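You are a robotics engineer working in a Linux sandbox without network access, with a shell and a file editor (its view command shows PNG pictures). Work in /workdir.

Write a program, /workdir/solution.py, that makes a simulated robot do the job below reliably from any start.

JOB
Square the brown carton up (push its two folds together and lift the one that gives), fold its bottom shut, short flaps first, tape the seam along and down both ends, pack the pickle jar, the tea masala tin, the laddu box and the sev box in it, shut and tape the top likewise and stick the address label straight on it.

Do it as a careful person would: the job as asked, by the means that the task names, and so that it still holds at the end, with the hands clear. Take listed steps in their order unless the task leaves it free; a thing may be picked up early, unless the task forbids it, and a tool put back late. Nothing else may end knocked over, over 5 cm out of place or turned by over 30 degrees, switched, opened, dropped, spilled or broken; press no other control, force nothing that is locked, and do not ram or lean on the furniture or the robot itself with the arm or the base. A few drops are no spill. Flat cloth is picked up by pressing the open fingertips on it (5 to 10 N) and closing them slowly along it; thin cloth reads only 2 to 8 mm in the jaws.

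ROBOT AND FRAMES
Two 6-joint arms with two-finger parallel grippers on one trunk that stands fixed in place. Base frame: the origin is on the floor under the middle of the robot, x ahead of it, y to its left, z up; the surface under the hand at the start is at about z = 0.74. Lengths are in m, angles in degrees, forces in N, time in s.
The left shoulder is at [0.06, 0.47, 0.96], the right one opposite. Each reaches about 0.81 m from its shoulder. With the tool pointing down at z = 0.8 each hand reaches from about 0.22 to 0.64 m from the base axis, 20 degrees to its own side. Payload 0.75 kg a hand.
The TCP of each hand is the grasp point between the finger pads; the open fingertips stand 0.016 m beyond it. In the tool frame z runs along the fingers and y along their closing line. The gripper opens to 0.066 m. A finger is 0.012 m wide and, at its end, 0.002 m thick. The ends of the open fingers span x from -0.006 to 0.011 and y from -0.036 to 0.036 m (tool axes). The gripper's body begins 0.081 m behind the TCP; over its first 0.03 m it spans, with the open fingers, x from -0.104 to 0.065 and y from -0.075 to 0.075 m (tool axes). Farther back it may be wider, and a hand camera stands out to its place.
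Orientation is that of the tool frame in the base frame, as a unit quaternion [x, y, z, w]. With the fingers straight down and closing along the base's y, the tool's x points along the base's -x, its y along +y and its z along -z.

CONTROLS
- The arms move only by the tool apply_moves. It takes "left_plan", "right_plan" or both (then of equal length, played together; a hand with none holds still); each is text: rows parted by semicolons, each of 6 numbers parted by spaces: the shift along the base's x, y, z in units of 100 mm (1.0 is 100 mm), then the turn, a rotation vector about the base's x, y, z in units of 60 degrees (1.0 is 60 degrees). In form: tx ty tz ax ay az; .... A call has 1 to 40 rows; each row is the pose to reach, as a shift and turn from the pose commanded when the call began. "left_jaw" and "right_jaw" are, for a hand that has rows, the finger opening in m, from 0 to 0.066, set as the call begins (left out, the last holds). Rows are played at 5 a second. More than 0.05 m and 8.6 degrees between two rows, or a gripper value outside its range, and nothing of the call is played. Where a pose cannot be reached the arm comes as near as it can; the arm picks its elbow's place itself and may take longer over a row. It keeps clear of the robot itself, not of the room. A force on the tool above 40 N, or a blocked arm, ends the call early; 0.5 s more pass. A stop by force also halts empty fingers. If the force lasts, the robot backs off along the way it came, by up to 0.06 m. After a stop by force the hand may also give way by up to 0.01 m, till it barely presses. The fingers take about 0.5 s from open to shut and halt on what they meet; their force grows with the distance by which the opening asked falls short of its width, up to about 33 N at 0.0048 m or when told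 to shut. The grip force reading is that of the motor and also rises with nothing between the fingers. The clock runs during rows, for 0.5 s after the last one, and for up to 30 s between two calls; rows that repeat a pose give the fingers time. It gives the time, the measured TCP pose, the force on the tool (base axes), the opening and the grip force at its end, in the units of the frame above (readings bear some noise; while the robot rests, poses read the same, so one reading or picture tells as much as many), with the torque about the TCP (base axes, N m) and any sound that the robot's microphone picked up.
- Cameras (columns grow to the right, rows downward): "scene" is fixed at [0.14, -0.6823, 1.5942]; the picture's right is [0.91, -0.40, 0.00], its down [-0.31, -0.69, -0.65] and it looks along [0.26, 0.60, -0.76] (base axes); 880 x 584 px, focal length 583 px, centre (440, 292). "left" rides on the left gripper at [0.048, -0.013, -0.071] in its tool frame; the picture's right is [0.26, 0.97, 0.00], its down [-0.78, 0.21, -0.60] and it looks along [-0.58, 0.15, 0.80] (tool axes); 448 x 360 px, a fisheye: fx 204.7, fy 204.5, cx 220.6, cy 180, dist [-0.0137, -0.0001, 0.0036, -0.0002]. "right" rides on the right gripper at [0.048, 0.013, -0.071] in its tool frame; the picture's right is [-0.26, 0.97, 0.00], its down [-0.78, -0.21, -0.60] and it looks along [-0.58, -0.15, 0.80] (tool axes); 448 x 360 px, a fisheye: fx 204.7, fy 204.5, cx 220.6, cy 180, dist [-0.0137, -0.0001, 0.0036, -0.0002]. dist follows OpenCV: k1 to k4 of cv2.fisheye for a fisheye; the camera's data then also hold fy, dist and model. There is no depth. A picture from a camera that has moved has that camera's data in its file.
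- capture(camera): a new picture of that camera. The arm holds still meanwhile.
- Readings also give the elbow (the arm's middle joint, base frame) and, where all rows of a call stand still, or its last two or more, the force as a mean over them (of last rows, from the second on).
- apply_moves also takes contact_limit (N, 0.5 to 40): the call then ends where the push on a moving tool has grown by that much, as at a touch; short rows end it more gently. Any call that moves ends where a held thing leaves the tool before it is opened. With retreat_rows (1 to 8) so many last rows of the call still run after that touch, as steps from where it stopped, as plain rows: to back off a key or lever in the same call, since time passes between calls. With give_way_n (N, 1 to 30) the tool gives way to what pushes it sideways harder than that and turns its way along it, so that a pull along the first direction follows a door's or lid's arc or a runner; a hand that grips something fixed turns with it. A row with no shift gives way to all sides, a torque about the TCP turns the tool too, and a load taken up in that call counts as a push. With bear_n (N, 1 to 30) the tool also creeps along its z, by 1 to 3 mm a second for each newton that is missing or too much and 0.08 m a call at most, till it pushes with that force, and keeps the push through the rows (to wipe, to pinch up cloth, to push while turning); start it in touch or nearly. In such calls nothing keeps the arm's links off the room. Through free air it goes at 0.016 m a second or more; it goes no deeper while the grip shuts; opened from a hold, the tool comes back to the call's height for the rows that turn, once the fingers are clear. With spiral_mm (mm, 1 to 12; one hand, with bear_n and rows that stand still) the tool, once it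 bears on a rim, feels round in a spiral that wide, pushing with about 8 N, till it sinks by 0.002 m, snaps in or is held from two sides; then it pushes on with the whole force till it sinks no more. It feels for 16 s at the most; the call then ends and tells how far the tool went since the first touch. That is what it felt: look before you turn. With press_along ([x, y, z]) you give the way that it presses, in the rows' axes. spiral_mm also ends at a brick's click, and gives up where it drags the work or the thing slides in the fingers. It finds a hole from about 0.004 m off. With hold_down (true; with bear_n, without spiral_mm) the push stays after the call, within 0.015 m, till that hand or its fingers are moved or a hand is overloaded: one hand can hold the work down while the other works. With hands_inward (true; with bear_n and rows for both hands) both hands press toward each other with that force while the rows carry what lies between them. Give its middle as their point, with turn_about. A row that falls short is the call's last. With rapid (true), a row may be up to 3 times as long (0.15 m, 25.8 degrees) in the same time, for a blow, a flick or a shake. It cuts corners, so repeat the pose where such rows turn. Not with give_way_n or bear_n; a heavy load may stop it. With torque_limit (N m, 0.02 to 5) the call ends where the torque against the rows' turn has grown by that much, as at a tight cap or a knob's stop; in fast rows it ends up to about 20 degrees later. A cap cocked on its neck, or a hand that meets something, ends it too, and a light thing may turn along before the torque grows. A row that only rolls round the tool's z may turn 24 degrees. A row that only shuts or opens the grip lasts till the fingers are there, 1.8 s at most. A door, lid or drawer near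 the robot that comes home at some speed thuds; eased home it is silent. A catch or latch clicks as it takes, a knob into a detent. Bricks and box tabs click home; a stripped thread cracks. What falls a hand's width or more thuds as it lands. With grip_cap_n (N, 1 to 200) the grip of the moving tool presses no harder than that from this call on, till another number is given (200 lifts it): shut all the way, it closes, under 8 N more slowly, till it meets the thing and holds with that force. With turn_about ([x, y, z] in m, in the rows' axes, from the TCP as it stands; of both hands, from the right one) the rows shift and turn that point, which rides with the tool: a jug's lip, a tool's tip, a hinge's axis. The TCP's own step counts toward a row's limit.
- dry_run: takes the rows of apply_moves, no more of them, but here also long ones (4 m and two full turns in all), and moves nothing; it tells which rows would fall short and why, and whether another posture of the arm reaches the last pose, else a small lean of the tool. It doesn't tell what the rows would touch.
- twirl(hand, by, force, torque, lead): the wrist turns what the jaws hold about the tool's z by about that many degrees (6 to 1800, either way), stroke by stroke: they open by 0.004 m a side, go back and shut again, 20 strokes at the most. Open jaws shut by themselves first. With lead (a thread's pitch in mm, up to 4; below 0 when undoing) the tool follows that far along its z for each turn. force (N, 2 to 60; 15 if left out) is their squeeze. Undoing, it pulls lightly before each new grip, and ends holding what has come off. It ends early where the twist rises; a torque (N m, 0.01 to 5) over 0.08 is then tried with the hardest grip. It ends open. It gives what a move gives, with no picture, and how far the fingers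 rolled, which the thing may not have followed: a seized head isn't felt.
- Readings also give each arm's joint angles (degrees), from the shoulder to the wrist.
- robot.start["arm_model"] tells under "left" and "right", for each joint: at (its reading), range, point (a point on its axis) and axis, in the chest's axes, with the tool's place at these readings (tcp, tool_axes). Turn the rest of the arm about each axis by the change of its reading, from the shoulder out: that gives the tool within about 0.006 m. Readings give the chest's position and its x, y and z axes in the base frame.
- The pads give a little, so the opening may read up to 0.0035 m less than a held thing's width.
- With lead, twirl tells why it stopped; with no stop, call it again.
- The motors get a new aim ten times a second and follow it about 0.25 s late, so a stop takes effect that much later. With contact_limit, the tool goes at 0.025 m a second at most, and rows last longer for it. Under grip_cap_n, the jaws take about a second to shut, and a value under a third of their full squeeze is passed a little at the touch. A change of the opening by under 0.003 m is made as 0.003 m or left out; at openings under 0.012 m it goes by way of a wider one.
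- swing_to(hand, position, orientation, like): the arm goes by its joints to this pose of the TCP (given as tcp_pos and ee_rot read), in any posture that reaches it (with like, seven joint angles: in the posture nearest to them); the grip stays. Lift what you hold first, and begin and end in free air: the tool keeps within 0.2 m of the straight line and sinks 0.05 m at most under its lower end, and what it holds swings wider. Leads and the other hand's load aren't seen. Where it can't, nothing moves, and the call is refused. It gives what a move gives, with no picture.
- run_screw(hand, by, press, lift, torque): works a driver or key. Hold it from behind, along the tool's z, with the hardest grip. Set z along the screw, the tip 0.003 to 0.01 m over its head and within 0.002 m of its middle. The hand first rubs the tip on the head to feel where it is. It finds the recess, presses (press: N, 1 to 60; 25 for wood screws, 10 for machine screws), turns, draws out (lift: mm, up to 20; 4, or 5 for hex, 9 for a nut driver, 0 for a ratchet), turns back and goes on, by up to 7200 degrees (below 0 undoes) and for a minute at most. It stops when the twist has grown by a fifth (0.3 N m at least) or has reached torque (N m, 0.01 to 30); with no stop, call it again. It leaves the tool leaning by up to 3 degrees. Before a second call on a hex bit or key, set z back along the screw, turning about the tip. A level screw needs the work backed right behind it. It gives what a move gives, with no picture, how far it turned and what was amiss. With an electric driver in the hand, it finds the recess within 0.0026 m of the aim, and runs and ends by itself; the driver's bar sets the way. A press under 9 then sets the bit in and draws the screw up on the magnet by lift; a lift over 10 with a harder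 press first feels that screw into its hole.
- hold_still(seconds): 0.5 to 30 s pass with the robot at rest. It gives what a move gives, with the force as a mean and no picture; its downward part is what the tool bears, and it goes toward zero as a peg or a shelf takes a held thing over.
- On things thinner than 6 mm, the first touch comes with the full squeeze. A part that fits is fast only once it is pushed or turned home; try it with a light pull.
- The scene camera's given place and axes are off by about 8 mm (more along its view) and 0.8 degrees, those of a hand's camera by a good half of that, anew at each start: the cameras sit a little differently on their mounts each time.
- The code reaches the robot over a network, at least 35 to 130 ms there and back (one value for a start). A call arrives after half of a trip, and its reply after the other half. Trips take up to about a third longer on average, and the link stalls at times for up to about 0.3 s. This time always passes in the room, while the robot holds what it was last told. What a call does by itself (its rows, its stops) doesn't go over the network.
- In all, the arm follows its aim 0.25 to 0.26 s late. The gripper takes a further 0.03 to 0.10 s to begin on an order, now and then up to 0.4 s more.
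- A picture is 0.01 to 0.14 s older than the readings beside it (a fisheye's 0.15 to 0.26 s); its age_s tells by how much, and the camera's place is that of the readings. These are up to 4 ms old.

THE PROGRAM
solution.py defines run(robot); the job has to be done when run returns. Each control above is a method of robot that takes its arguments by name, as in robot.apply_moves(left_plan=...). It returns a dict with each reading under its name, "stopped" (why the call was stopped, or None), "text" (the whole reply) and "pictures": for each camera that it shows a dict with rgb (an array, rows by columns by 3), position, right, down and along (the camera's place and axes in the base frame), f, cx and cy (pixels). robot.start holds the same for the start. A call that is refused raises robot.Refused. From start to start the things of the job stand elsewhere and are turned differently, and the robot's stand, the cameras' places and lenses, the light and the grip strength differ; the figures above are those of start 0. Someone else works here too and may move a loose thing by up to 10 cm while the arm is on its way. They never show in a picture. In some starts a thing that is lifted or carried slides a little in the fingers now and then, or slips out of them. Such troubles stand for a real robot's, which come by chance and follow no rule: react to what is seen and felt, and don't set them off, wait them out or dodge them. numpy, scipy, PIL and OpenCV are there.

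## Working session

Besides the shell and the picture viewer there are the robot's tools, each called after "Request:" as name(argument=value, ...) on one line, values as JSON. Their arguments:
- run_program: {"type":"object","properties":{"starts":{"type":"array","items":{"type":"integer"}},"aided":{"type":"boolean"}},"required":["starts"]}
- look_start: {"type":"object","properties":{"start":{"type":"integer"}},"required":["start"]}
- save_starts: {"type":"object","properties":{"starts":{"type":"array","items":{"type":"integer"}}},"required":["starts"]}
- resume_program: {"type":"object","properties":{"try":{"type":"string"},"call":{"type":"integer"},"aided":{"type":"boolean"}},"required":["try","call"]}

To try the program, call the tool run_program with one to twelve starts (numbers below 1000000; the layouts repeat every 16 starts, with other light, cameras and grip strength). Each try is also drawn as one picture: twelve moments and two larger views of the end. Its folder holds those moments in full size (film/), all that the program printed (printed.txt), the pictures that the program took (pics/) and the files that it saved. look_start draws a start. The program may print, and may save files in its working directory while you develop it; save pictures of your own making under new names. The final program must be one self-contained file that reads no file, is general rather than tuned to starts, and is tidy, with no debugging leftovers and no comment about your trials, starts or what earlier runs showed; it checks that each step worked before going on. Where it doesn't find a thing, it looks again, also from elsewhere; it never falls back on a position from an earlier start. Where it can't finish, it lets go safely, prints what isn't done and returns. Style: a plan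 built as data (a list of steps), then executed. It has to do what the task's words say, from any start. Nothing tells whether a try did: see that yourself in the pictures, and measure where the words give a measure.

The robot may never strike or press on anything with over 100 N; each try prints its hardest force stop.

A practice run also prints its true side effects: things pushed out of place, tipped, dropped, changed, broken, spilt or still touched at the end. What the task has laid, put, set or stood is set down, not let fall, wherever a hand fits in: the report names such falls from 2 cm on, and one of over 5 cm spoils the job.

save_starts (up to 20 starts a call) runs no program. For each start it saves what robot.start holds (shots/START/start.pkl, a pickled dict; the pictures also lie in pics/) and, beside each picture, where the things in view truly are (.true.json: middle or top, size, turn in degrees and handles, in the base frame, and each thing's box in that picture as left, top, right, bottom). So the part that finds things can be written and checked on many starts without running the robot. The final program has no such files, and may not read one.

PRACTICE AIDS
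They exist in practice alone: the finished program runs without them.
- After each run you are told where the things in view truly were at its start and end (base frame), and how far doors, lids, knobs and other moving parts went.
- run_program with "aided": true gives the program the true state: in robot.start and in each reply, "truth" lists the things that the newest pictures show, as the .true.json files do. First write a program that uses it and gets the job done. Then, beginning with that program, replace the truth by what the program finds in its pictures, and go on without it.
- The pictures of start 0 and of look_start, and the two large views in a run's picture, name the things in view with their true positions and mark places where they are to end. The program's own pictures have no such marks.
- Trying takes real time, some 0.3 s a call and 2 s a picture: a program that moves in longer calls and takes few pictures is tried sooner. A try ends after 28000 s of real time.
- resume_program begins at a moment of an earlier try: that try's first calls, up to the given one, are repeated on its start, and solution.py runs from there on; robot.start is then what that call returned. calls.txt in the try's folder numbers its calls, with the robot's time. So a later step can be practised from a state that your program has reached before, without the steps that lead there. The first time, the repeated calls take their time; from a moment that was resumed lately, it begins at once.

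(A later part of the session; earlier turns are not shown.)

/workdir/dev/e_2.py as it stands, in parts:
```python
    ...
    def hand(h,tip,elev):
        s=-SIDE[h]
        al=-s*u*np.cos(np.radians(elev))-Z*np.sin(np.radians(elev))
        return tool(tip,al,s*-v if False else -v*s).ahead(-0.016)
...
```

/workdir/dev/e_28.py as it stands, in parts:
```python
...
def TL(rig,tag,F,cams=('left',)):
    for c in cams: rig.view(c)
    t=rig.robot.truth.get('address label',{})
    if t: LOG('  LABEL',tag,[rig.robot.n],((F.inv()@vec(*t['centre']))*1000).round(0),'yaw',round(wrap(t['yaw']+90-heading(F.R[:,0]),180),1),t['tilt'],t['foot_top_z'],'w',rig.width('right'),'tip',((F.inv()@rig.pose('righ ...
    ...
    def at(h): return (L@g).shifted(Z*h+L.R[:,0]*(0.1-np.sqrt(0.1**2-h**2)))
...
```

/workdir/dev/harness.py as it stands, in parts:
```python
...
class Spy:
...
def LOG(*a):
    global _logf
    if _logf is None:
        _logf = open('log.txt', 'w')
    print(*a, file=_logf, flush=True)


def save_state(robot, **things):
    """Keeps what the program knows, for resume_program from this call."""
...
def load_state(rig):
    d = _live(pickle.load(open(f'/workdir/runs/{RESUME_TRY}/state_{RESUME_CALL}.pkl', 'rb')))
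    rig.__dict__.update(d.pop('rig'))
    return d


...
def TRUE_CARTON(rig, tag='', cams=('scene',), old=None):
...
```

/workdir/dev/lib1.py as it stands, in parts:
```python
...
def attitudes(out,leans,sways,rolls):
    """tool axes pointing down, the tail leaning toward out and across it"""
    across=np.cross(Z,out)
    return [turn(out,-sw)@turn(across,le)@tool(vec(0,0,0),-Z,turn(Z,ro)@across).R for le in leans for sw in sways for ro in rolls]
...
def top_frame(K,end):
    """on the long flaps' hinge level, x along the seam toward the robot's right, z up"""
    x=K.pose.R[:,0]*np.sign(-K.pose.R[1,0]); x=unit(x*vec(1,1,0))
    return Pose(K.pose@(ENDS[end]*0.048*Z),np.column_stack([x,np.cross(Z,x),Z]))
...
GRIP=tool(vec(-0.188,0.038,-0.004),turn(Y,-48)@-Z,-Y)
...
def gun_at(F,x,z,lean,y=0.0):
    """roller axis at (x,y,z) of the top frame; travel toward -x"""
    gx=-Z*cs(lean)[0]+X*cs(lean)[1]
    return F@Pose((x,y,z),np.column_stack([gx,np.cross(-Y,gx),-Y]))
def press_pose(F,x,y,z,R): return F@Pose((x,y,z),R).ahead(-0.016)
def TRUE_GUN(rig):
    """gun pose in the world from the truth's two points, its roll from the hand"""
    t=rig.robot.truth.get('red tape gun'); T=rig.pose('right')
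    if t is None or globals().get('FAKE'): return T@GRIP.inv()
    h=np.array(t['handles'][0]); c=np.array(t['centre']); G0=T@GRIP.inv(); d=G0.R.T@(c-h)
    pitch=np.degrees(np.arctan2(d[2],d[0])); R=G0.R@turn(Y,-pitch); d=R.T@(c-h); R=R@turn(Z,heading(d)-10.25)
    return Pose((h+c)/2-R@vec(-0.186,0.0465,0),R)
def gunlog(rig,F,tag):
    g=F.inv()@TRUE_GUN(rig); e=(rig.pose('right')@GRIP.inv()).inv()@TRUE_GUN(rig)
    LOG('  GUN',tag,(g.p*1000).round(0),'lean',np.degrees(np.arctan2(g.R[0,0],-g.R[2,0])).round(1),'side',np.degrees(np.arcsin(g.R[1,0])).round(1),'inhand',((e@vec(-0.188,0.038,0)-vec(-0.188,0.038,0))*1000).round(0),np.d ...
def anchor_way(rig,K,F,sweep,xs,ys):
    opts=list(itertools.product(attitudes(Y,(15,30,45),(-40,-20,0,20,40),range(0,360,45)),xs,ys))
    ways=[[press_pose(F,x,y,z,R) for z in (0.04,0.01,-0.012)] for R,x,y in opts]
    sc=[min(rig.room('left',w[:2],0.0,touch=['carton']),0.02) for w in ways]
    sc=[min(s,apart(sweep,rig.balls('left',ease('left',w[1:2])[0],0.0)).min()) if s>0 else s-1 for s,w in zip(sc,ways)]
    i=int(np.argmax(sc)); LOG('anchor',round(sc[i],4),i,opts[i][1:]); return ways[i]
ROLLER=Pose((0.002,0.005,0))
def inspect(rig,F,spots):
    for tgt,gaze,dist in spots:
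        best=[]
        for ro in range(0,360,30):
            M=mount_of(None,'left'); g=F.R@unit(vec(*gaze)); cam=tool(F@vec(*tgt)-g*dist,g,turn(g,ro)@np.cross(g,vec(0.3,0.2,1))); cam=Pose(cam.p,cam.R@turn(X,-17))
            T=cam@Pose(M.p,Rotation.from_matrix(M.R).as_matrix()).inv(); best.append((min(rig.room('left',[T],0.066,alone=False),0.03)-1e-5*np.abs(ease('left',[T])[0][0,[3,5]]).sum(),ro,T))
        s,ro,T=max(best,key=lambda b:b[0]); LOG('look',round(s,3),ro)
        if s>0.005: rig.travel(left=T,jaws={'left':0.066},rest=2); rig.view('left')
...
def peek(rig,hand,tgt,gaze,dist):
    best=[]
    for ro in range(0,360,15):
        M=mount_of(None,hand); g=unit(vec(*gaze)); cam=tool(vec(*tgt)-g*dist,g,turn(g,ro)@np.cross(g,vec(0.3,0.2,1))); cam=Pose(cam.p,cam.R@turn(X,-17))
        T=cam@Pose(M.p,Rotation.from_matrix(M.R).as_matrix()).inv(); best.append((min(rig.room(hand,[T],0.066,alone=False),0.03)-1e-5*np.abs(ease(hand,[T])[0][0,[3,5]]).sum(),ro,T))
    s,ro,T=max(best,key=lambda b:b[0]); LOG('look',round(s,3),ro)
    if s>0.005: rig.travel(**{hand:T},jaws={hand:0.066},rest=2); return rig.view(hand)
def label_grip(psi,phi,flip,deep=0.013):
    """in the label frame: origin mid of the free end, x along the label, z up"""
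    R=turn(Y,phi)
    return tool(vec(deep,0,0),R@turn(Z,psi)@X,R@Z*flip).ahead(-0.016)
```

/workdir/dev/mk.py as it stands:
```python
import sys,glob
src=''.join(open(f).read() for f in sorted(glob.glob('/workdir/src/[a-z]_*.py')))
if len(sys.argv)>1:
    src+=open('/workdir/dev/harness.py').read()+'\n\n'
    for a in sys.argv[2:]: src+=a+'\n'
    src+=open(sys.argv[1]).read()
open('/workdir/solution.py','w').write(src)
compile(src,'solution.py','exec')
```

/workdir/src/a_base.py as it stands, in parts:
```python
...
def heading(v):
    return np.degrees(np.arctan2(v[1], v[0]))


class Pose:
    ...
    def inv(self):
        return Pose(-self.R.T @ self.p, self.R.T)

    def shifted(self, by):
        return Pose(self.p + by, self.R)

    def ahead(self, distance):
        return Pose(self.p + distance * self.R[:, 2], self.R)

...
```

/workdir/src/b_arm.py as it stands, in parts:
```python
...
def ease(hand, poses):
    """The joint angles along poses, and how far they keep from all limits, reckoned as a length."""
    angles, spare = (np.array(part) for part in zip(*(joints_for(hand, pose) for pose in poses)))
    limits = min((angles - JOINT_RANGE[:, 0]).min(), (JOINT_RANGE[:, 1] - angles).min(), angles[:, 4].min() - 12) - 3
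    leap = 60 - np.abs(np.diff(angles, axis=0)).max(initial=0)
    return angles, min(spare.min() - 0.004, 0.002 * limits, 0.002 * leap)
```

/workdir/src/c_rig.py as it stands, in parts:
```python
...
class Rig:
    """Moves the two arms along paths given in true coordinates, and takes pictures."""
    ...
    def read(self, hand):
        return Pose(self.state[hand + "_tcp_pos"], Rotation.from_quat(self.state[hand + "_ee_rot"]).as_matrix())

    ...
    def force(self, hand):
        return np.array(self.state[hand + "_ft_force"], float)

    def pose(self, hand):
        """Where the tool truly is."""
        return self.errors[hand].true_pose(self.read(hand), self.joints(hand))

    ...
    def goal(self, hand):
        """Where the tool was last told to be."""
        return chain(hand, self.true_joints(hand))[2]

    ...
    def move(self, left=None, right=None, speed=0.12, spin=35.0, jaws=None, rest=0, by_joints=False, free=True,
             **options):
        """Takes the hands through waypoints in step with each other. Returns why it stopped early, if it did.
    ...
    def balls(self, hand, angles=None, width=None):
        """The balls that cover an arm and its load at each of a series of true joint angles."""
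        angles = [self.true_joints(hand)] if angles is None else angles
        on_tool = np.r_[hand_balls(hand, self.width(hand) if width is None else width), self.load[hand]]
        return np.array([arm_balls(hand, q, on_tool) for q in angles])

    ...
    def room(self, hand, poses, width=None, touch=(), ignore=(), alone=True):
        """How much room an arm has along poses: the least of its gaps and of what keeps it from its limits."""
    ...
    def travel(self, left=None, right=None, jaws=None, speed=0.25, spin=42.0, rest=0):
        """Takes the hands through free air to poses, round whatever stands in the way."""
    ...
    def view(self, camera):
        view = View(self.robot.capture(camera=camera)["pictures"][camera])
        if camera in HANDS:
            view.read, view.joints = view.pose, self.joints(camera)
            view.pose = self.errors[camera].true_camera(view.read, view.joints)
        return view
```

Request:
resume_program(try="053_start1", call=222, aided=true)

```text
start 1: the program ran to its end; ended at 422 s after 22 calls; force stops 1, the hardest at 40 N; side effects: parcel label is still touched; picture: runs/054_start1/film.png
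truly, at the start (base frame, m): brown carton middle [0.427, 0.05, 0.742], turned -91.0 degrees; pickle jar middle [0.53, 0.464, 0.78], turned -54.0 degrees; brown carton inside top [0.384, 0.051, 0.813], turned -91.0 degrees; tea masala tin middle [0.576, 0.379, 0.779], turned -68.0 degrees; laddu box middle [0.44, 0.415, 0.764], turned -59.0 degrees; sev box middle [0.486, 0.33, 0.766], turned -59.0 degrees; address label middle [0.382, -0.46, 0.815], turned -82.0 degrees; brown carton back bottom flap middle [0.34, -0.088, 0.751], turned to 0.0 degrees (shut 90.0, open 0.0); brown carton front bottom flap middle [0.343, 0.052, 0.742], turned to 0.0 degrees (shut 90.0, open 0.0); brown carton back wall middle [0.424, -0.09, 0.751], turned to 178.0 degrees (shut 90.0, open 0.0); brown carton left bottom flap middle [0.347, 0.087, 0.748], turned to 0.0 degrees (shut 90.0, open 0.0); brown carton left wall middle [0.427, 0.085, 0.748], turned to 2.0 degrees (shut 90.0, open 0.0); brown carton back top flap middle [0.508, -0.091, 0.751], turned to 0.0 degrees (shut 90.0, open 0.0); brown carton front top flap middle [0.51, 0.049, 0.742], turned to 0.0 degrees (shut 90.0, open 0.0); brown carton left top flap middle [0.507, 0.084, 0.748], turned to 0.0 degrees (shut 90.0, open 0.0); yellow tray middle [0.505, 0.395, 0.746], turned -62.0 degrees
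truly, at the end (base frame, m): brown carton middle [0.245, -0.034, 0.86], turned -56.0 degrees; pickle jar middle [0.53, 0.464, 0.78], turned -54.0 degrees; brown carton inside top [0.304, 0.006, 0.901], turned -56.0 degrees; tea masala tin middle [0.576, 0.379, 0.779], turned -68.0 degrees; laddu box middle [0.44, 0.415, 0.764], turned -59.0 degrees; sev box middle [0.486, 0.33, 0.766], turned -59.0 degrees; address label middle [0.312, -0.04, 0.948], turned -145.0 degrees; brown carton front bottom flap middle [0.274, -0.014, 0.908], turned to 89.4 degrees (shut 90.0, open 0.0); brown carton right bottom flap middle [0.344, -0.053, 0.904], turned to 89.7 degrees (shut 90.0, open 0.0); brown carton back bottom flap middle [0.334, 0.026, 0.907], turned to 89.9 degrees (shut 90.0, open 0.0); brown carton left bottom flap middle [0.264, 0.065, 0.904], turned to 89.7 degrees (shut 90.0, open 0.0); brown carton back wall middle [0.363, 0.046, 0.859], turned to 90.2 degrees (shut 90.0, open 0.0); brown carton left wall middle [0.244, 0.094, 0.859], turned to 89.8 degrees (shut 90.0, open 0.0); brown carton front top flap middle [0.243, -0.035, 0.776], turned to -1.3 degrees (shut 90.0, open 0.0); brown carton back top flap middle [0.363, 0.046, 0.775], turned to 0.6 degrees (shut 90.0, open 0.0); brown carton left top flap middle [0.243, 0.094, 0.779], turned to -0.0 degrees (shut 90.0, open 0.0)
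truly, parts that move: brown carton back bottom flap turns from 90 (shut) to 0 (open) degrees: 0 at the start, 0 to 90 on the way, 89.9 at the end; brown carton front bottom flap turns from 90 (shut) to 0 (open) degrees: 0 at the start, 0 to 89.5 on the way, 89.4 at the end; brown carton back wall turns from 90 (shut) to 0 (open) degrees: 178 at the start, 90.2 to 178 on the way, 90.2 at the end; brown carton left bottom flap turns from 90 (shut) to 0 (open) degrees: 0 at the start, 0 to 89.7 on the way, 89.7 at the end; brown carton left wall turns from 90 (shut) to 0 (open) degrees: 2 at the start, 2 to 89.8 on the way, 89.8 at the end; brown carton back top flap turns from 90 (shut) to 0 (open) degrees: 0 at the start, 0 to 1 on the way, 0.6 at the end; brown carton front top flap turns from 90 (shut) to 0 (open) degrees: 0 at the start, -5.5 to 1.4 on the way, -1.3 at the end; brown carton left top flap turns from 90 (shut) to 0 (open) degrees: 0 at the start, 0 to 0 on the way, -0 at the end
```

```bash
cd /workdir; cat $(ls -d runs/*|tail -1)/log.txt | cut -c1-220 | grep -v " mv"; cd dev; python3 show.py -k left -c 5 -s 0.8
```

```text
  K K [223] [ 0.384 -0.05   0.859] x -28.7 -0.0 zup 180.0 th 89.8 bottom:90,90,90,90 top:2?,1,0?,0?
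[np.float64(0.052), np.float64(0.061), np.float64(0.055)]
look 0.029 285
  LABEL above [228] [ 32. -26.  50.] yaw -0.3 43 [0.922, 0.996] w 0.0 tip [-13. -23.  88.] [-0.  0.  1.]
  LABEL 0.06 [230] [ 24. -23.  30.] yaw 0.7 33 [0.909, 0.969] w 0.0 tip [-25. -21.  61.] [0. 1. 2.]
  LABEL 0.03 [232] [ 15. -21.  15.] yaw -0.3 12 [0.909, 0.938] w 0.0 tip [-40. -20.  30.] [1. 1. 2.]
  LABEL 0.006 [234] [ 13. -19.   9.] yaw 0.7 1 [0.909, 0.927] w 0.0 tip [-43. -18.  19.] [ 2. -2. 12.]
== state saved at call 234  t 412.2
  LABEL open [236] [ 13. -19.  10.] yaw 0.7 1 [0.909, 0.929] w 0.006 tip [-41. -18.  23.] [-0. -0.  0.]
  LABEL 0.01 [238] [ 10. -17.  10.] yaw 0.7 1 [0.91, 0.928] w 0.002 tip [-45. -17.  20.] [ 4. -8. 21.]
  LABEL 0.025 [240] [-19. -15.  20.] yaw 0.7 9 [0.922, 0.936] w 0.0015 tip [-73. -15.  26.] [ 2. -7. 30.]
  [241] stopped: stopped in row 6 (right hand): the force on the tool passed its limit at 40 N (the readings are from after the stop); the commanded pose is now the measured one
  LABEL 0.05 [242] [-51. -13.  34.] yaw 0.7 18 [0.931, 0.956] w 0.0027 tip [-104.  -12.   26.] [-2. -1.  4.]
  LABEL end [244] [-68. -26.  39.] yaw -26.3 75 [0.91, 0.986] w 0.0024 tip [-102.  -12.   76.] [ 0. -1. -4.]
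/workdir/runs/054_start1 10
```

View /workdir/tmp/a.png

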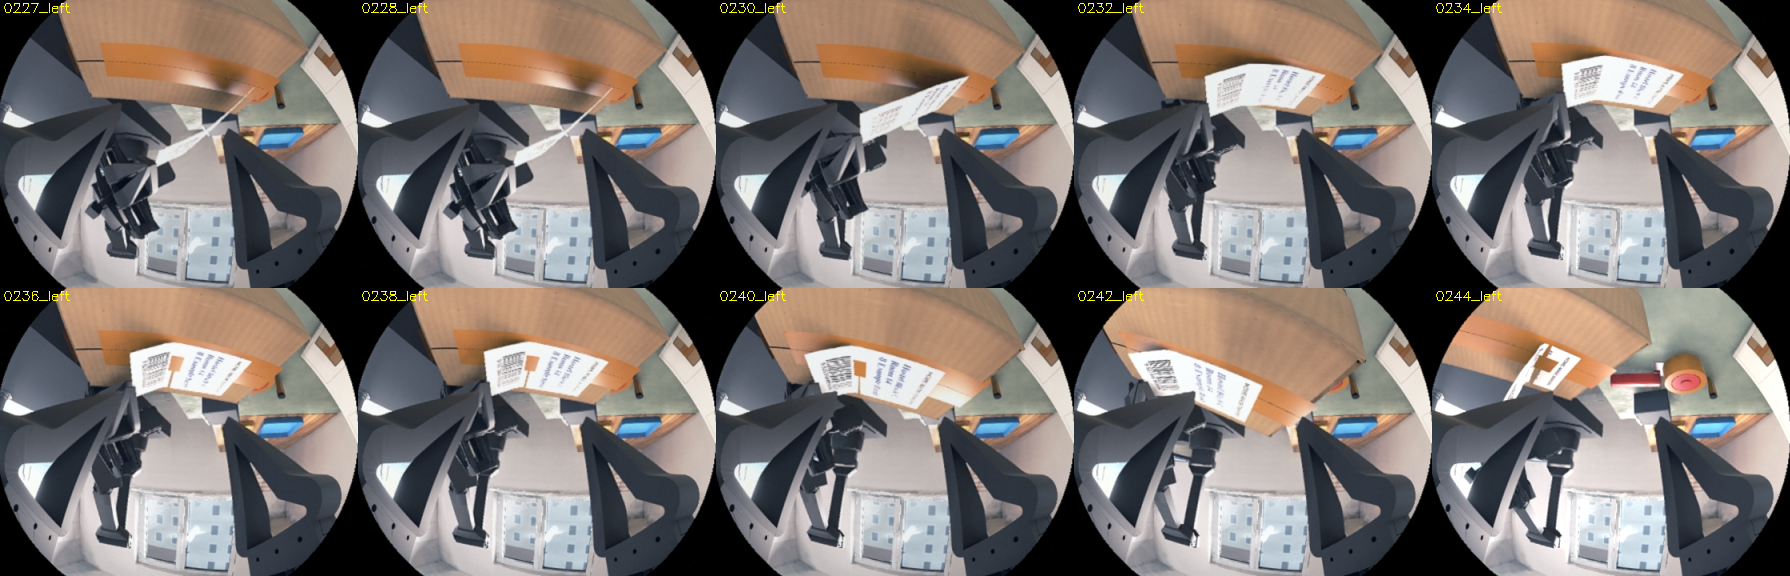

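```bash
cd /workdir; python3 - <<'E'
s=open('dev/e_28.py').read()
s=s[:s.index("    peek(")]+'''    TL(rig,'above',F,('scene',))
    rig.move(right=[at(h) for h in (0.07,0.06,0.05,0.04,0.03,0.024)],speed=0.04,rest=1); TL(rig,'laid',F,('scene',))
    opts=attitudes(Y,(20,35),(-40,-20,0,20,40),range(0,360,30)); x1=0.04
    ways=[[press_pose(F,x1,-0.02,z,R) for z in (0.04,0.008,-0.008)] for R in opts]
    sc=[min(rig.room('left',w[:2],0.0,touch=['carton'],alone=False),0.02)-1e-4*abs(w[0].R[:,1]@F.R[:,0])*50 for w in ways]; i=int(np.argmax(sc)); W=ways[i]; R=opts[i]; LOG('press',sc[i],i)
    rig.travel(left=W[0],jaws={'left':0},rest=1); rig.move(left=W[1],speed=0.05,rest=1); rig.move(left=W[2],speed=0.03,rest=2,free=False); TL(rig,'pressed',F,('scene',)); LOG(rig.force('left'))
    save_state(robot,rig=rig,K=K,g=g,F=F,L=L)
    T=at(0.024).shifted(Z*0.003)
    rig.move(right=T,jaws={'right':0.008},rest=4,free=False); TL(rig,'open',F,('scene',))
    for d in (0.01,0.025,0.05):
        rig.move(right=T.shifted(-L.R[:,0]*d),speed=0.03,rest=1,free=False); TL(rig,d,F,('scene',))
    rig.move(right=rig.goal('right').ahead(-0.05).shifted(Z*0.04),jaws={'right':0.05},rest=2); TL(rig,'away',F,('scene','right'))
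    rig.move(left=[W[1],W[0]],rest=2); TL(rig,'free',F,('scene','right')); TRUE_CARTON(rig,'K',old=K)
    rig.move(left=press_pose(F,0.0,-0.02,0.01,R),rest=1)
    rig.move(left=[press_pose(F,x,-0.02,-0.007,R) for x in (0,-0.02)],speed=0.04,rest=1,free=False); TL(rig,'wipe',F,('scene',)); LOG(rig.force('left'))
    rig.move(left=[press_pose(F,x,-0.02,-0.007,R) for x in (-0.05,)],speed=0.04,rest=1,free=False); TL(rig,'wipe',F,('scene',)); LOG(rig.force('left'))
    rig.move(left=rig.goal('left').shifted(Z*0.06),rest=2); TL(rig,'free',F,('scene','right')); TRUE_CARTON(rig,'K',old=K)
'''
open('dev/e_29.py','w').write(s)
E
python3 dev/mk.py dev/e_29.py 'RESUME_CALL=222' "RESUME_TRY='053_start1'" && python3 dev/fake.py; grep -v " mv" tmp/fake/log.txt | cut -c1-200 | grep -v LABEL
```

```text
fake ok, sim s 37
  K K [223] [ 0.384 -0.05   0.859] x -28.7 -0.0 zup 180.0 th 89.8 bottom:90,90,90,90 top:2?,1,0?,0?
[np.float64(0.052), np.float64(0.061), np.float64(0.055)]
press 0.019019126525154945 105
[-0.1  0.1  0.9]
== state saved at call 232  t 408.0
  K K [247] [ 0.384 -0.05   0.859] x -28.7 -0.0 zup 180.0 th 89.8 bottom:90,90,90,90 top:2?,1,0?,0?
[-0.1  0.1  0.9]
[-0.1  0.1  0.9]
  K K [256] [ 0.384 -0.05   0.859] x -28.7 -0.0 zup 180.0 th 89.8 bottom:90,90,90,90 top:2?,1,0?,0?
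```

Request:
resume_program(try="053_start1", call=222, aided=true)

```text
start 1: the program ran to its end; ended at 427 s after 34 calls; force stops 0; side effects: none; picture: runs/055_start1/film.png
truly, at the start (base frame, m): brown carton middle [0.427, 0.05, 0.742], turned -91.0 degrees; pickle jar middle [0.53, 0.464, 0.78], turned -54.0 degrees; brown carton inside top [0.384, 0.051, 0.813], turned -91.0 degrees; tea masala tin middle [0.576, 0.379, 0.779], turned -68.0 degrees; laddu box middle [0.44, 0.415, 0.764], turned -59.0 degrees; sev box middle [0.486, 0.33, 0.766], turned -59.0 degrees; address label middle [0.382, -0.46, 0.815], turned -82.0 degrees; brown carton back bottom flap middle [0.34, -0.088, 0.751], turned to 0.0 degrees (shut 90.0, open 0.0); brown carton front bottom flap middle [0.343, 0.052, 0.742], turned to 0.0 degrees (shut 90.0, open 0.0); brown carton back wall middle [0.424, -0.09, 0.751], turned to 178.0 degrees (shut 90.0, open 0.0); brown carton left bottom flap middle [0.347, 0.087, 0.748], turned to 0.0 degrees (shut 90.0, open 0.0); brown carton left wall middle [0.427, 0.085, 0.748], turned to 2.0 degrees (shut 90.0, open 0.0); brown carton back top flap middle [0.508, -0.091, 0.751], turned to 0.0 degrees (shut 90.0, open 0.0); brown carton front top flap middle [0.51, 0.049, 0.742], turned to 0.0 degrees (shut 90.0, open 0.0); brown carton left top flap middle [0.507, 0.084, 0.748], turned to 0.0 degrees (shut 90.0, open 0.0); yellow tray middle [0.505, 0.395, 0.746], turned -62.0 degrees
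truly, at the end (base frame, m): brown carton middle [0.317, -0.097, 0.859], turned -31.0 degrees; pickle jar middle [0.53, 0.464, 0.78], turned -54.0 degrees; brown carton inside top [0.354, -0.036, 0.901], turned -31.0 degrees; tea masala tin middle [0.576, 0.379, 0.779], turned -68.0 degrees; laddu box middle [0.44, 0.415, 0.764], turned -59.0 degrees; sev box middle [0.486, 0.33, 0.766], turned -59.0 degrees; address label middle [0.352, -0.059, 0.91], turned -121.0 degrees; brown carton front bottom flap middle [0.335, -0.067, 0.907], turned to 90.3 degrees (shut 90.0, open 0.0); brown carton back bottom flap middle [0.372, -0.005, 0.907], turned to 89.8 degrees (shut 90.0, open 0.0); brown carton left bottom flap middle [0.293, 0.001, 0.903], turned to 90.0 degrees (shut 90.0, open 0.0); brown carton right bottom flap middle [0.415, -0.072, 0.903], turned to 90.0 degrees (shut 90.0, open 0.0); brown carton back wall middle [0.391, 0.026, 0.859], turned to 90.2 degrees (shut 90.0, open 0.0); brown carton left wall middle [0.262, 0.019, 0.859], turned to 89.8 degrees (shut 90.0, open 0.0); brown carton right wall middle [0.445, -0.091, 0.859], turned to 89.8 degrees (shut 90.0, open 0.0); brown carton front top flap middle [0.317, -0.097, 0.775], turned to 0.9 degrees (shut 90.0, open 0.0); brown carton left top flap middle [0.262, 0.019, 0.779], turned to -0.0 degrees (shut 90.0, open 0.0)
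truly, parts that move: brown carton back bottom flap turns from 90 (shut) to 0 (open) degrees: 0 at the start, 0 to 90 on the way, 89.8 at the end; brown carton front bottom flap turns from 90 (shut) to 0 (open) degrees: 0 at the start, 0 to 90.4 on the way, 90.3 at the end; brown carton back wall turns from 90 (shut) to 0 (open) degrees: 178 at the start, 90.2 to 178 on the way, 90.2 at the end; brown carton left bottom flap turns from 90 (shut) to 0 (open) degrees: 0 at the start, 0 to 90 on the way, 90 at the end; brown carton left wall turns from 90 (shut) to 0 (open) degrees: 2 at the start, 2 to 89.8 on the way, 89.8 at the end; brown carton back top flap turns from 90 (shut) to 0 (open) degrees: 0 at the start, -1.4 to 1 on the way, -0.1 at the end; brown carton front top flap turns from 90 (shut) to 0 (open) degrees: 0 at the start, 0 to 3.7 on the way, 0.9 at the end; brown carton left top flap turns from 90 (shut) to 0 (open) degrees: 0 at the start, 0 to 0 on the way, -0 at the end
```

```bash
cd /workdir; cat $(ls -d runs/*|tail -1)/log.txt | cut -c1-220 | grep -v " mv"; cd dev; python3 show.py -a 226 -c 5 -s 0.8 -crop 370,60,620,260
```

```text
  K K [223] [ 0.384 -0.05   0.859] x -28.7 -0.0 zup 180.0 th 89.8 bottom:90,90,90,90 top:2?,1,0?,0?
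[np.float64(0.052), np.float64(0.061), np.float64(0.055)]
  LABEL above [226] [ 31. -25.  51.] yaw 0.7 43 [0.923, 0.996] w 0.0 tip [-14. -22.  89.] [ 0. -0.  2.]
  LABEL laid [228] [ 12. -21.  13.] yaw 0.7 6 [0.909, 0.935] w 0.0 tip [-43. -20.  27.] [1. 1. 1.]
press 0.019019126525154945 105
  LABEL pressed [232] [ 12. -24.  11.] yaw -0.3 8 [0.908, 0.932] w 0.0 tip [-43. -21.  24.] [-0. -2.  1.]
[ 0.7  3.7 19.6]
== state saved at call 232  t 409.8
  LABEL open [234] [ 12. -25.  11.] yaw -0.3 13 [0.908, 0.931] w 0.008 tip [-39. -22.  24.] [-1. -0.  0.]
  LABEL 0.01 [236] [ 11. -26.   6.] yaw -0.3 12 [0.908, 0.922] w 0.008 tip [-52. -20.  26.] [-0. -3.  1.]
  LABEL 0.025 [238] [ 11. -26.   6.] yaw -0.3 12 [0.908, 0.921] w 0.008 tip [-65. -20.  28.] [-0. -3.  1.]
  LABEL 0.05 [240] [ 11. -26.   5.] yaw -0.3 11 [0.908, 0.921] w 0.008 tip [-90. -19.  28.] [ 1. -2.  2.]
  LABEL away [243] [ 11. -26.   5.] yaw -0.3 11 [0.908, 0.92] w 0.0496 tip [-109.  -66.   79.] [ 0.  4. -2.]
  LABEL free [246] [  8. -23.   1.] yaw -0.3 0 [0.908, 0.911] w 0.0496 tip [-109.  -66.   78.] [ 1.  3. -1.]
  K K [247] [ 0.382 -0.051  0.859] x -28.8 0.0 zup 180.0 th 89.8 bottom:90,90,90,90 top:2,0,0?,0?
  LABEL wipe [250] [ -4. -23.   1.] yaw -1.3 0 [0.908, 0.911] w 0.0496 tip [-109.  -66.   78.] [ 0.  1. -2.]
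[ 5.2 -4.8  3.3]
  LABEL wipe [252] [-24. -23.   1.] yaw -2.3 0 [0.908, 0.911] w 0.0496 tip [-109.  -66.   78.] [-1.  3. -2.]
[ 4.4 -4.9  2.6]
  LABEL free [255] [-24. -23.   1.] yaw -2.3 0 [0.909, 0.911] w 0.0496 tip [-109.  -67.   78.] [-0.  2. -2.]
  K K [256] [ 0.354 -0.036  0.859] x -30.9 0.0 zup 180.0 th 89.8 bottom:90,90,90,90 top:1,1?,0,0?
/workdir/runs/055_start1 17
```

View /workdir/tmp/a.png

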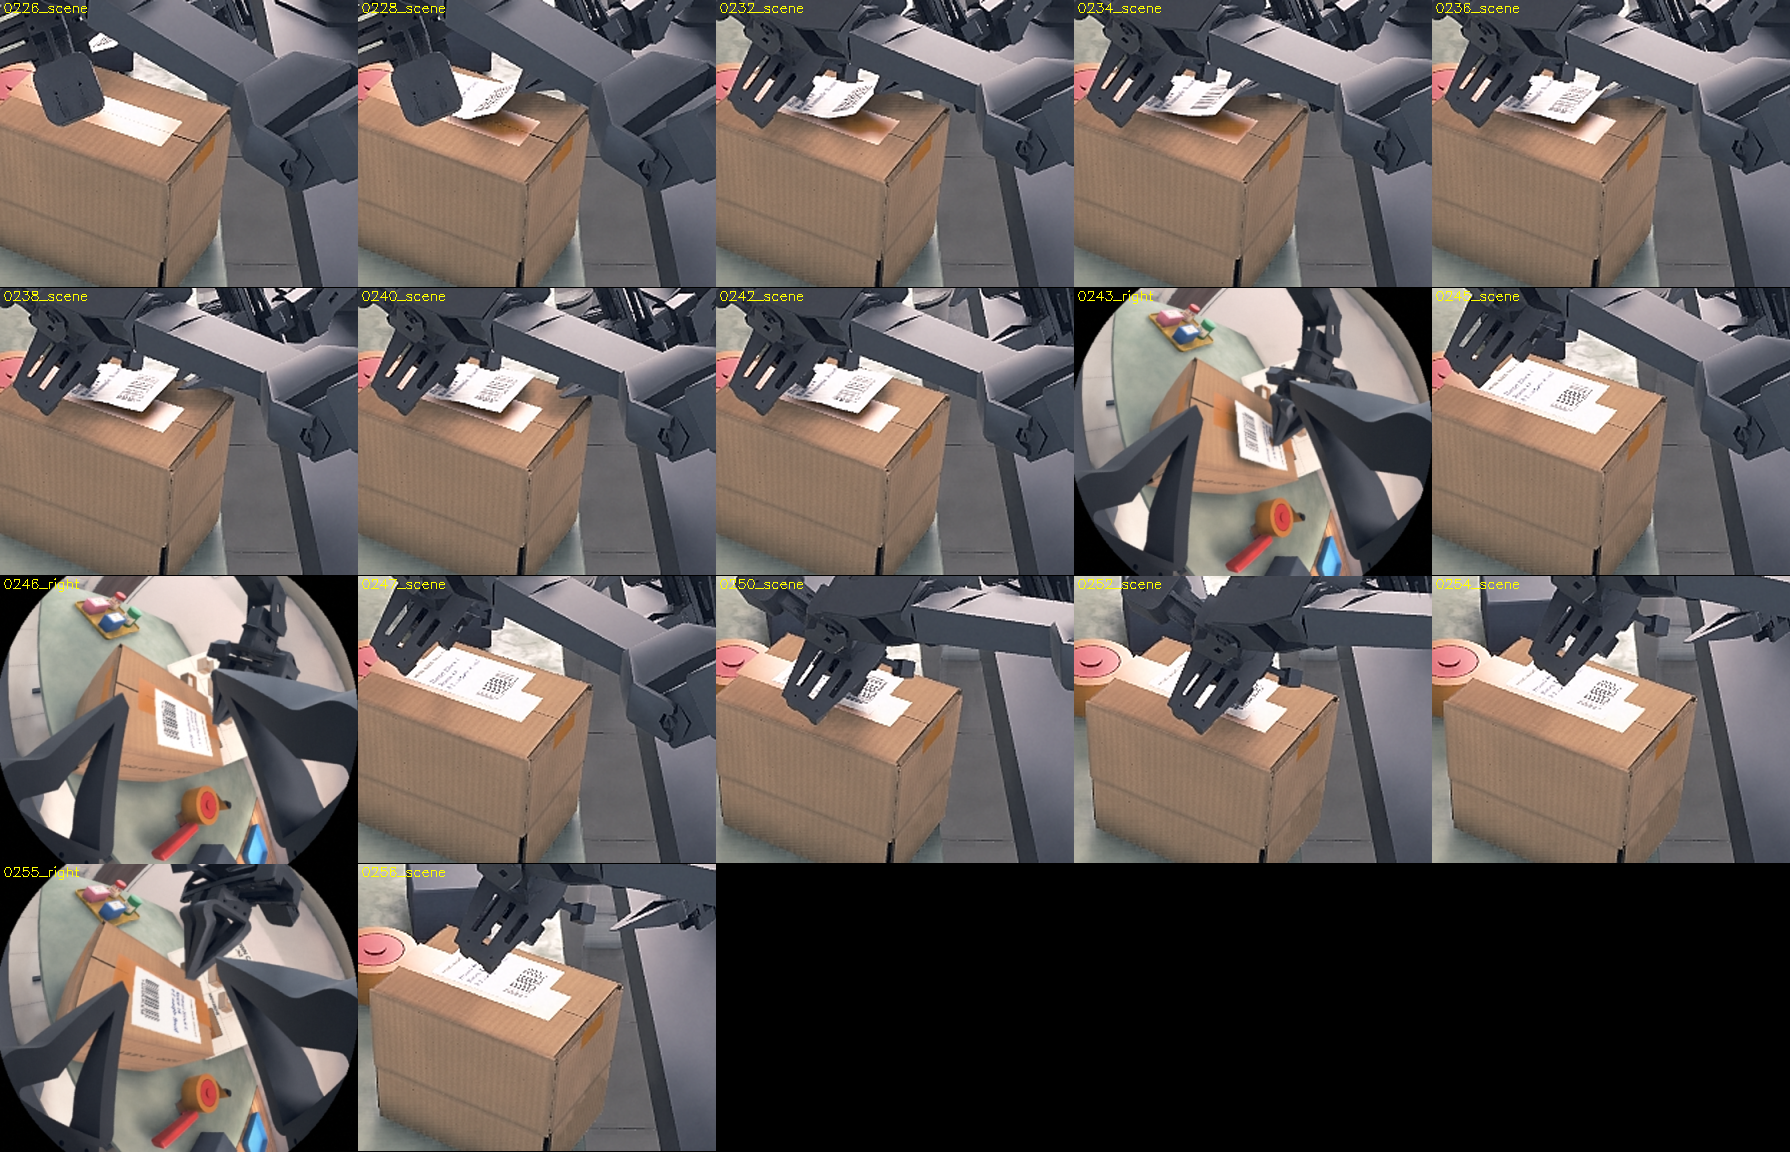

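```bash
cd /workdir
cat dev/e_19.py; cat dev/e_21.py; cat dev/gunlib.py; ls dev/e_2*.py; cd dev; python3 show.py -r 044 -k right -c 4 -s 0.9; python3 show.py -r 042 -c 4 -s 0.9 -o b -crop 260,0,760,330
```

```text
exec(open('/workdir/dev/lib1.py').read())
def run(robot):
    robot=Spy(robot); rig=Rig(robot); S=load_state(rig); K=S['K']; end='bottom'; F=top_frame(K,end)
    T,G=TRUE_WORLD(rig,1); H=G@GRIP; Gh=GRIP.inv()
    rig.move(left=rig.goal('left').shifted(Z*0.06),right=rig.goal('right').shifted(Z*0.06))
    rig.travel(left=parked('left'),right=H.shifted(Z*0.09),jaws={'right':0.05,'left':0.066})
    rig.move(right=H.shifted(Z*0.03),rest=1); rig.move(right=H,speed=0.05,rest=1)
    rig.move(jaws={'right':0},rest=5,free=False)
    rig.move(right=H.shifted(Z*0.06),speed=0.06,rest=1); rig.view('right'); gun_truth(robot,rig,Gh)
    del rig.solids['gun']; rig.load['right']=np.c_[Gh@GUN_BALLS[:,:3],GUN_BALLS[:,3]]
    rig.travel(right=gun_at(F,0.16,0.0,-5)@GRIP,speed=0.15,spin=30,rest=1); rig.view('right'); h,d=gun_truth(robot,rig,Gh)
    Rs=[turn(Y,-le)@turn(Z,fl)@tool(vec(0,0,0),-Z,Y).R for le in (20,30,40,50) for fl in (0,180)]
    ways=[[press_pose(F,0.0,0,z,R) for z in (0.07,0.03,-0.012)] for R in Rs]
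    sc=[rig.room('left',w,0.066,touch=['carton'],alone=False) for w in ways]; LOG(np.round(sc,3)); W=ways[int(np.argmax(sc))]
    rig.travel(left=W[0],jaws={'left':0.066},rest=1); rig.move(left=W[1:],speed=0.05,rest=2,free=False)
    K=TRUE_CARTON(rig,'held',old=bent(K,end,front=90,back=90,left=90,right=90)); rig.view('left')
    save_state(robot,rig=rig,K=K,G=G,W=W)
    F=top_frame(K,end)
    def go(tag,*pts,**k):
        rig.move(right=[gun_at(F,*p)@GRIP for p in pts],speed=0.04,rest=1,free=False,**k); LOG(tag,((F.inv()@rig.pose('right')@Gh).p*1000).round(0)); TRUE_CARTON(rig,tag,old=K,cams=('scene','left')); gun_truth(robot,rig,Gh)
    go('down',(0.14,-0.05,-5))
    go('press',(0.109,-0.05,-5))
    go('up',(0.109,-0.004,-5))
    go('corner',(0.107,0.001,-2),(0.103,0.002,0),(0.07,0.002,0))
    LOG([t for t in robot.fresh if 'tape' in t['name']], robot.last['text'][-300:])
    save_state(robot,rig=rig,K=K,G=G,W=W)
exec(open('/workdir/dev/lib1.py').read())
def run(robot):
    robot=Spy(robot); rig=Rig(robot); S=load_state(rig); K=S['K']; end='bottom'; F=top_frame(K,end); W=S['W']
    rig.view('right'); grip=(TRUE_GUN(rig)@ROLLER).inv()@rig.pose('right'); LOG(grip.p)
    def P(pts): return [gun_at(F,*p)@grip for p in pts]
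    def go(tag,*pts,free=False,cams=('scene',),**k):
        rig.move(right=P(pts),speed=0.04,spin=20,rest=1,free=free,**k)
        for c in cams: rig.view(c)
        gunlog(rig,F,tag)
    go('near',(0.145,-0.045,-8),free=True)
    go('near',(0.13,-0.052,-8),free=True)
    go('press',(0.097,-0.052,-10))
    go('up',(0.097,-0.028,-10))
    go('up',(0.097,-0.01,-10))
    go('corner',(0.108,0.004,-6),(0.109,0.012,-3),(0.100,0.009,0))
    go('top',(0.09,0.006,0),(0.07,0.005,0))
    rest=[(0.0,0.005,22),(-0.09,0.005,52),(-0.112,0.006,57),(-0.12,0.002,58),(-0.116,-0.008,58),(-0.108,-0.02,58),(-0.108,-0.05,58),(-0.111,-0.052,35)]
    sweep=rig.balls('right',ease('right',P([(0.07,0.005,0),(0.035,0.005,11),(-0.045,0.005,37)]+rest))[0]); LOG('ease',ease('right',P(rest))[1])
    V=anchor_way(rig,K,F,sweep,(0.0,0.04,0.08),(0.052,))
    rig.move(left=W[1],speed=0.06)
    rig.travel(left=V[0],jaws={'left':0},speed=0.15); rig.move(left=V[1:],speed=0.05,rest=1,free=False); K=TRUE_CARTON(rig,'anchor',old=K)
    save_state(robot,rig=rig,K=K,G=S['G'],V=V,grip=grip)
    go('end',*rest[:2]); go('round',*rest[2:4]); go('round',*rest[4:6]); go('down',rest[6]); TRUE_CARTON(rig,'down',old=K)
    save_state(robot,rig=rig,K=K,G=S['G'],V=V,grip=grip)
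    go('tilt',(-0.108,-0.05,47)); go('tilt',(-0.111,-0.05,38)); go('tilt',(-0.115,-0.05,30))
    go('away',(-0.15,-0.05,40)); go('away',(-0.16,0.05,40),free=True)
    rig.move(left=V[0]); rig.travel(right=S['G'].shifted(Z*0.15)@GRIP,speed=0.15,spin=30); K=TRUE_CARTON(rig,'done',old=K)
    save_state(robot,rig=rig,K=K,G=S['G'],V=V,grip=grip)
    inspect(rig,F,[((0,0,0),(0,0,-1),0.2),((-0.1,0,-0.02),(1,-0.2,-0.9),0.17),((0.1,0,-0.02),(-0.35,-0.6,-0.8),0.17),((0.1,0,-0.02),(-0.3,-0.3,-1),0.17)])
def gun_truth(robot,rig,Gh):
    if 'red tape gun' not in robot.truth or globals().get('FAKE'): return 0,0
    t=robot.truth['red tape gun']; T=rig.pose('right')
    h=T.inv()@np.array(t['handles'][0]); c=T.inv()@np.array(t['centre']); d=c-h
    e=Gh.R.T@d
    LOG('  gun: handle err',((Gh.inv()@h-vec(-0.233,0.038,0))*1000).round(0),'yaw',round(heading(e)-10.3,1),'pitch',np.degrees(np.arctan2(e[2],e[0])).round(1),'w',rig.width('right'),'F',rig.force('right'),rig.state['right_torque'])
    return h,d
dev/e_2.py
dev/e_20.py
dev/e_21.py
dev/e_22.py
dev/e_23.py
dev/e_24.py
dev/e_25.py
dev/e_26.py
dev/e_27.py
dev/e_28.py
dev/e_29.py
/workdir/runs/044_start1 1
/workdir/runs/042_start1 12
```

View /workdir/tmp/b.png

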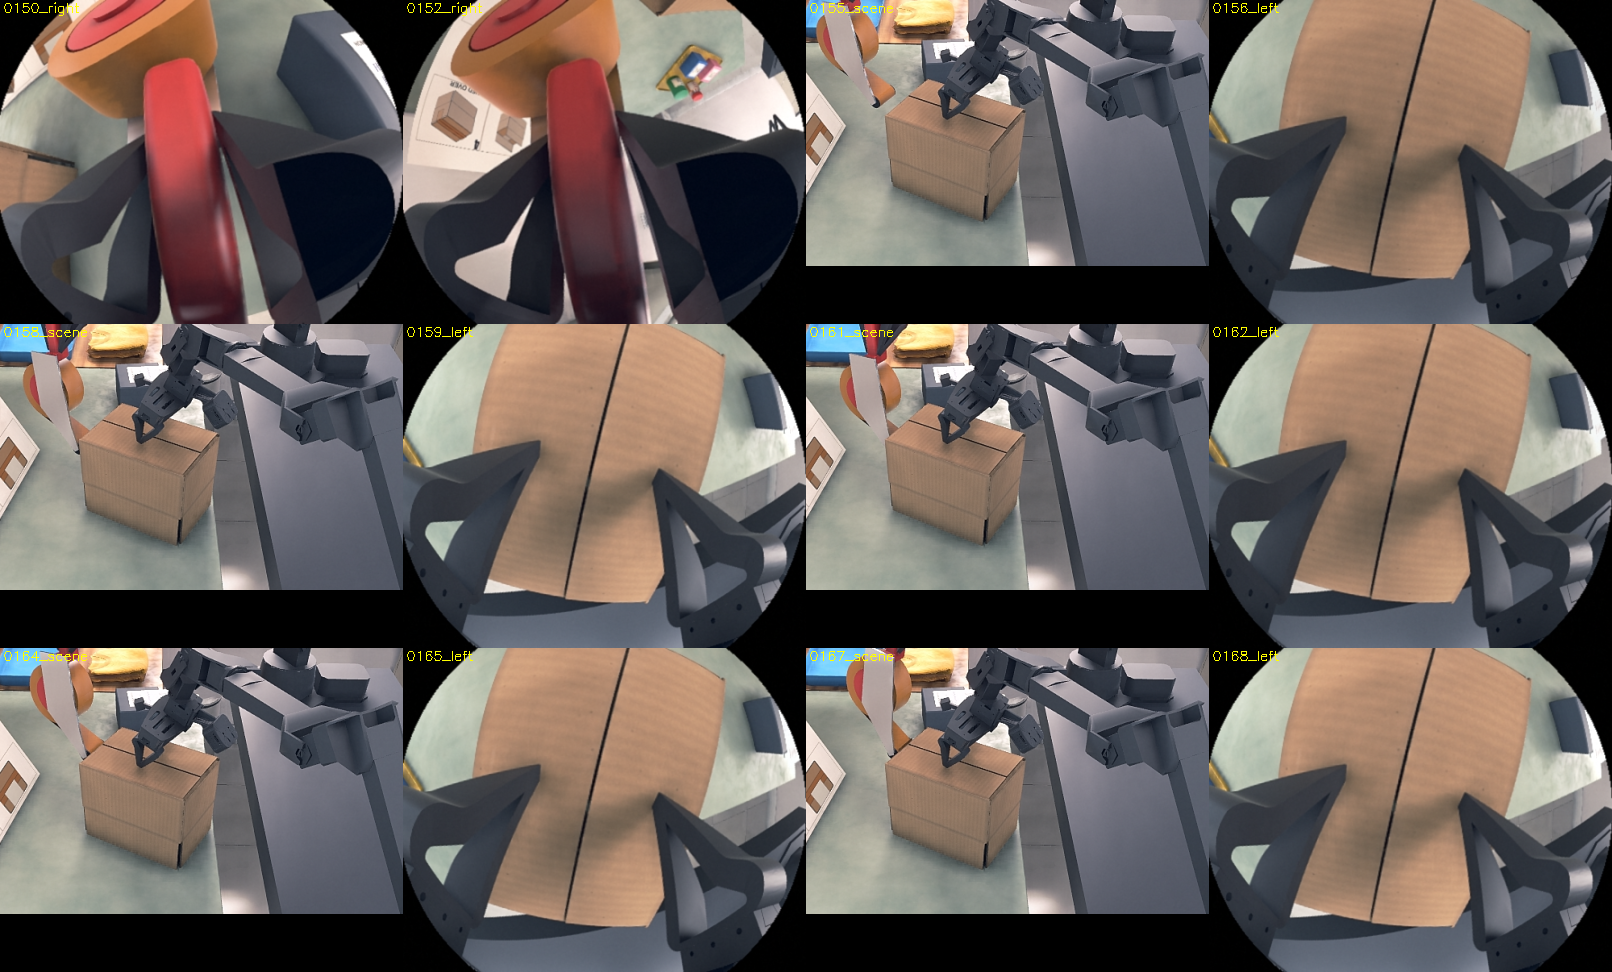

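```bash
cd /workdir; cat > dev/e_30.py <<'E'
exec(open('/workdir/dev/lib1.py').read())
def run(robot):
    robot=Spy(robot); rig=Rig(robot); S=load_state(rig); K=S['K']; end='bottom'; F=top_frame(K,end); W=S['W']
    rig.view('right'); grip=(TRUE_GUN(rig)@ROLLER).inv()@rig.pose('right'); LOG(grip.p,F.p,heading(F.R[:,0]))
    def P(pts): return [gun_at(F,*p)@grip for p in pts]
    def go(tag,*pts,free=False,cams=('scene',),**k):
        rig.move(right=P(pts),speed=0.04,spin=20,rest=1,free=free,**k); heard=robot.last['text'][robot.last['text'].find('heard'):][:80] if 'heard' in robot.last['text'] else ''
        for c in cams: rig.view(c)
        gunlog(rig,F,tag); LOG('     ',heard)
    for le in (-15,-18,-21,-24,-27): LOG(le,[round(ease('right',P([p]))[1],4) for p in ((0.135,-0.06,le),(0.1,-0.06,le),(0.1,0,le))])
    le=-19
    go('near',(0.132,-0.058,le),free=True)
    go('press',(0.106,-0.064,le))
    go('up',(0.106,-0.05,le))
    go('press',(0.098,-0.05,le))
    go('up',(0.098,-0.03,le))
    go('up',(0.098,-0.012,le))
    go('corner',(0.105,0.002,le),(0.106,0.006,le+4),(0.100,0.006,le+8))
    go('top',(0.09,0.005,-8),(0.07,0.005,0))
    rest=[(0.0,0.005,22),(-0.08,-0.002,45),(-0.105,-0.004,55),(-0.108,-0.005,60),(-0.108,-0.012,62),(-0.106,-0.02,62),(-0.106,-0.07,58),(-0.111,-0.07,35)]
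    sweep=rig.balls('right',ease('right',P([(0.07,0.005,0),(0.035,0.005,11),(-0.045,0.005,37)]+rest))[0]); LOG('ease',[round(ease('right',P([r]))[1],3) for r in rest])
    V=anchor_way(rig,K,F,sweep,(0.0,0.04,0.08),(0.052,))
    rig.move(left=W[1],speed=0.06)
    rig.travel(left=V[0],jaws={'left':0},speed=0.15); rig.move(left=V[1:],speed=0.05,rest=1,free=False); K=TRUE_CARTON(rig,'anchor',old=K)
    save_state(robot,rig=rig,K=K,G=S['G'],V=V,grip=grip)
    go('end',*rest[:2]); go('round',*rest[2:4]); go('round',*rest[4:6]); go('down',rest[6]); TRUE_CARTON(rig,'down',old=K)
    go('tilt',(-0.108,-0.07,47)); go('tilt',(-0.111,-0.07,38)); go('tilt',(-0.115,-0.07,30))
    go('away',(-0.15,-0.06,40)); go('away',(-0.16,0.05,40),free=True)
    rig.move(left=V[0]); rig.travel(right=S['G'].shifted(Z*0.15)@GRIP,speed=0.15,spin=30); K=TRUE_CARTON(rig,'done',old=K)
    save_state(robot,rig=rig,K=K,G=S['G'],V=V,grip=grip)
    inspect(rig,F,[((0,0,0),(0,0,-1),0.2),((-0.1,0,-0.02),(1,-0.2,-0.9),0.17),((0.1,0,-0.02),(-0.35,-0.6,-0.8),0.17),((0.1,0,-0.02),(-0.3,-0.3,-1),0.17)])
E
python3 dev/mk.py dev/e_30.py 'RESUME_CALL=156' "RESUME_TRY='042_start1'" && python3 dev/fake.py; grep -v " mv" tmp/fake/log.txt | cut -c1-200 | grep -v "GUN\|^ *$"
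```

```text
fake ok, sim s 65
[-0.19   0.033 -0.004] [ 0.3845 -0.0508  0.907 ] -28.790829386630968
-15 [np.float64(0.0442), np.float64(0.0646), np.float64(0.0389)]
-18 [np.float64(0.0364), np.float64(0.0576), np.float64(0.033)]
-21 [np.float64(0.0288), np.float64(0.0507), np.float64(0.0271)]
-24 [np.float64(0.0212), np.float64(0.0438), np.float64(0.0214)]
-27 [np.float64(0.0138), np.float64(0.037), np.float64(0.0158)]
ease [np.float64(0.063), np.float64(0.096), np.float64(0.078), np.float64(0.07), np.float64(0.067), np.float64(0.066), np.float64(0.065), np.float64(0.08)]
anchor 0.02 220 (0.04, 0.052)
  K anchor [178] [ 0.384 -0.051  0.859] x -28.8 -0.0 zup 180.0 th 90.0 bottom:88,90,90,90 top:2,1,0,0
== state saved at call 178  t 318.30000000000007
  K down [187] [ 0.384 -0.051  0.859] x -28.8 -0.0 zup 180.0 th 90.0 bottom:88,90,90,90 top:2,1,0,0
  K done [200] [ 0.384 -0.051  0.859] x -28.8 -0.0 zup 180.0 th 90.0 bottom:88,90,90,90 top:2,1,0,0
== state saved at call 200  t 349.6000000000001
look 0.009 210
look 0.03 330
look -0.17 0
look -0.188 270
```

```bash
cd /workdir; sed -i 's/    le=-19/    le=-24/' dev/e_30.py; python3 dev/mk.py dev/e_30.py 'RESUME_CALL=156' "RESUME_TRY='042_start1'" && python3 dev/fake.py
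```

```text
fake ok, sim s 66
```

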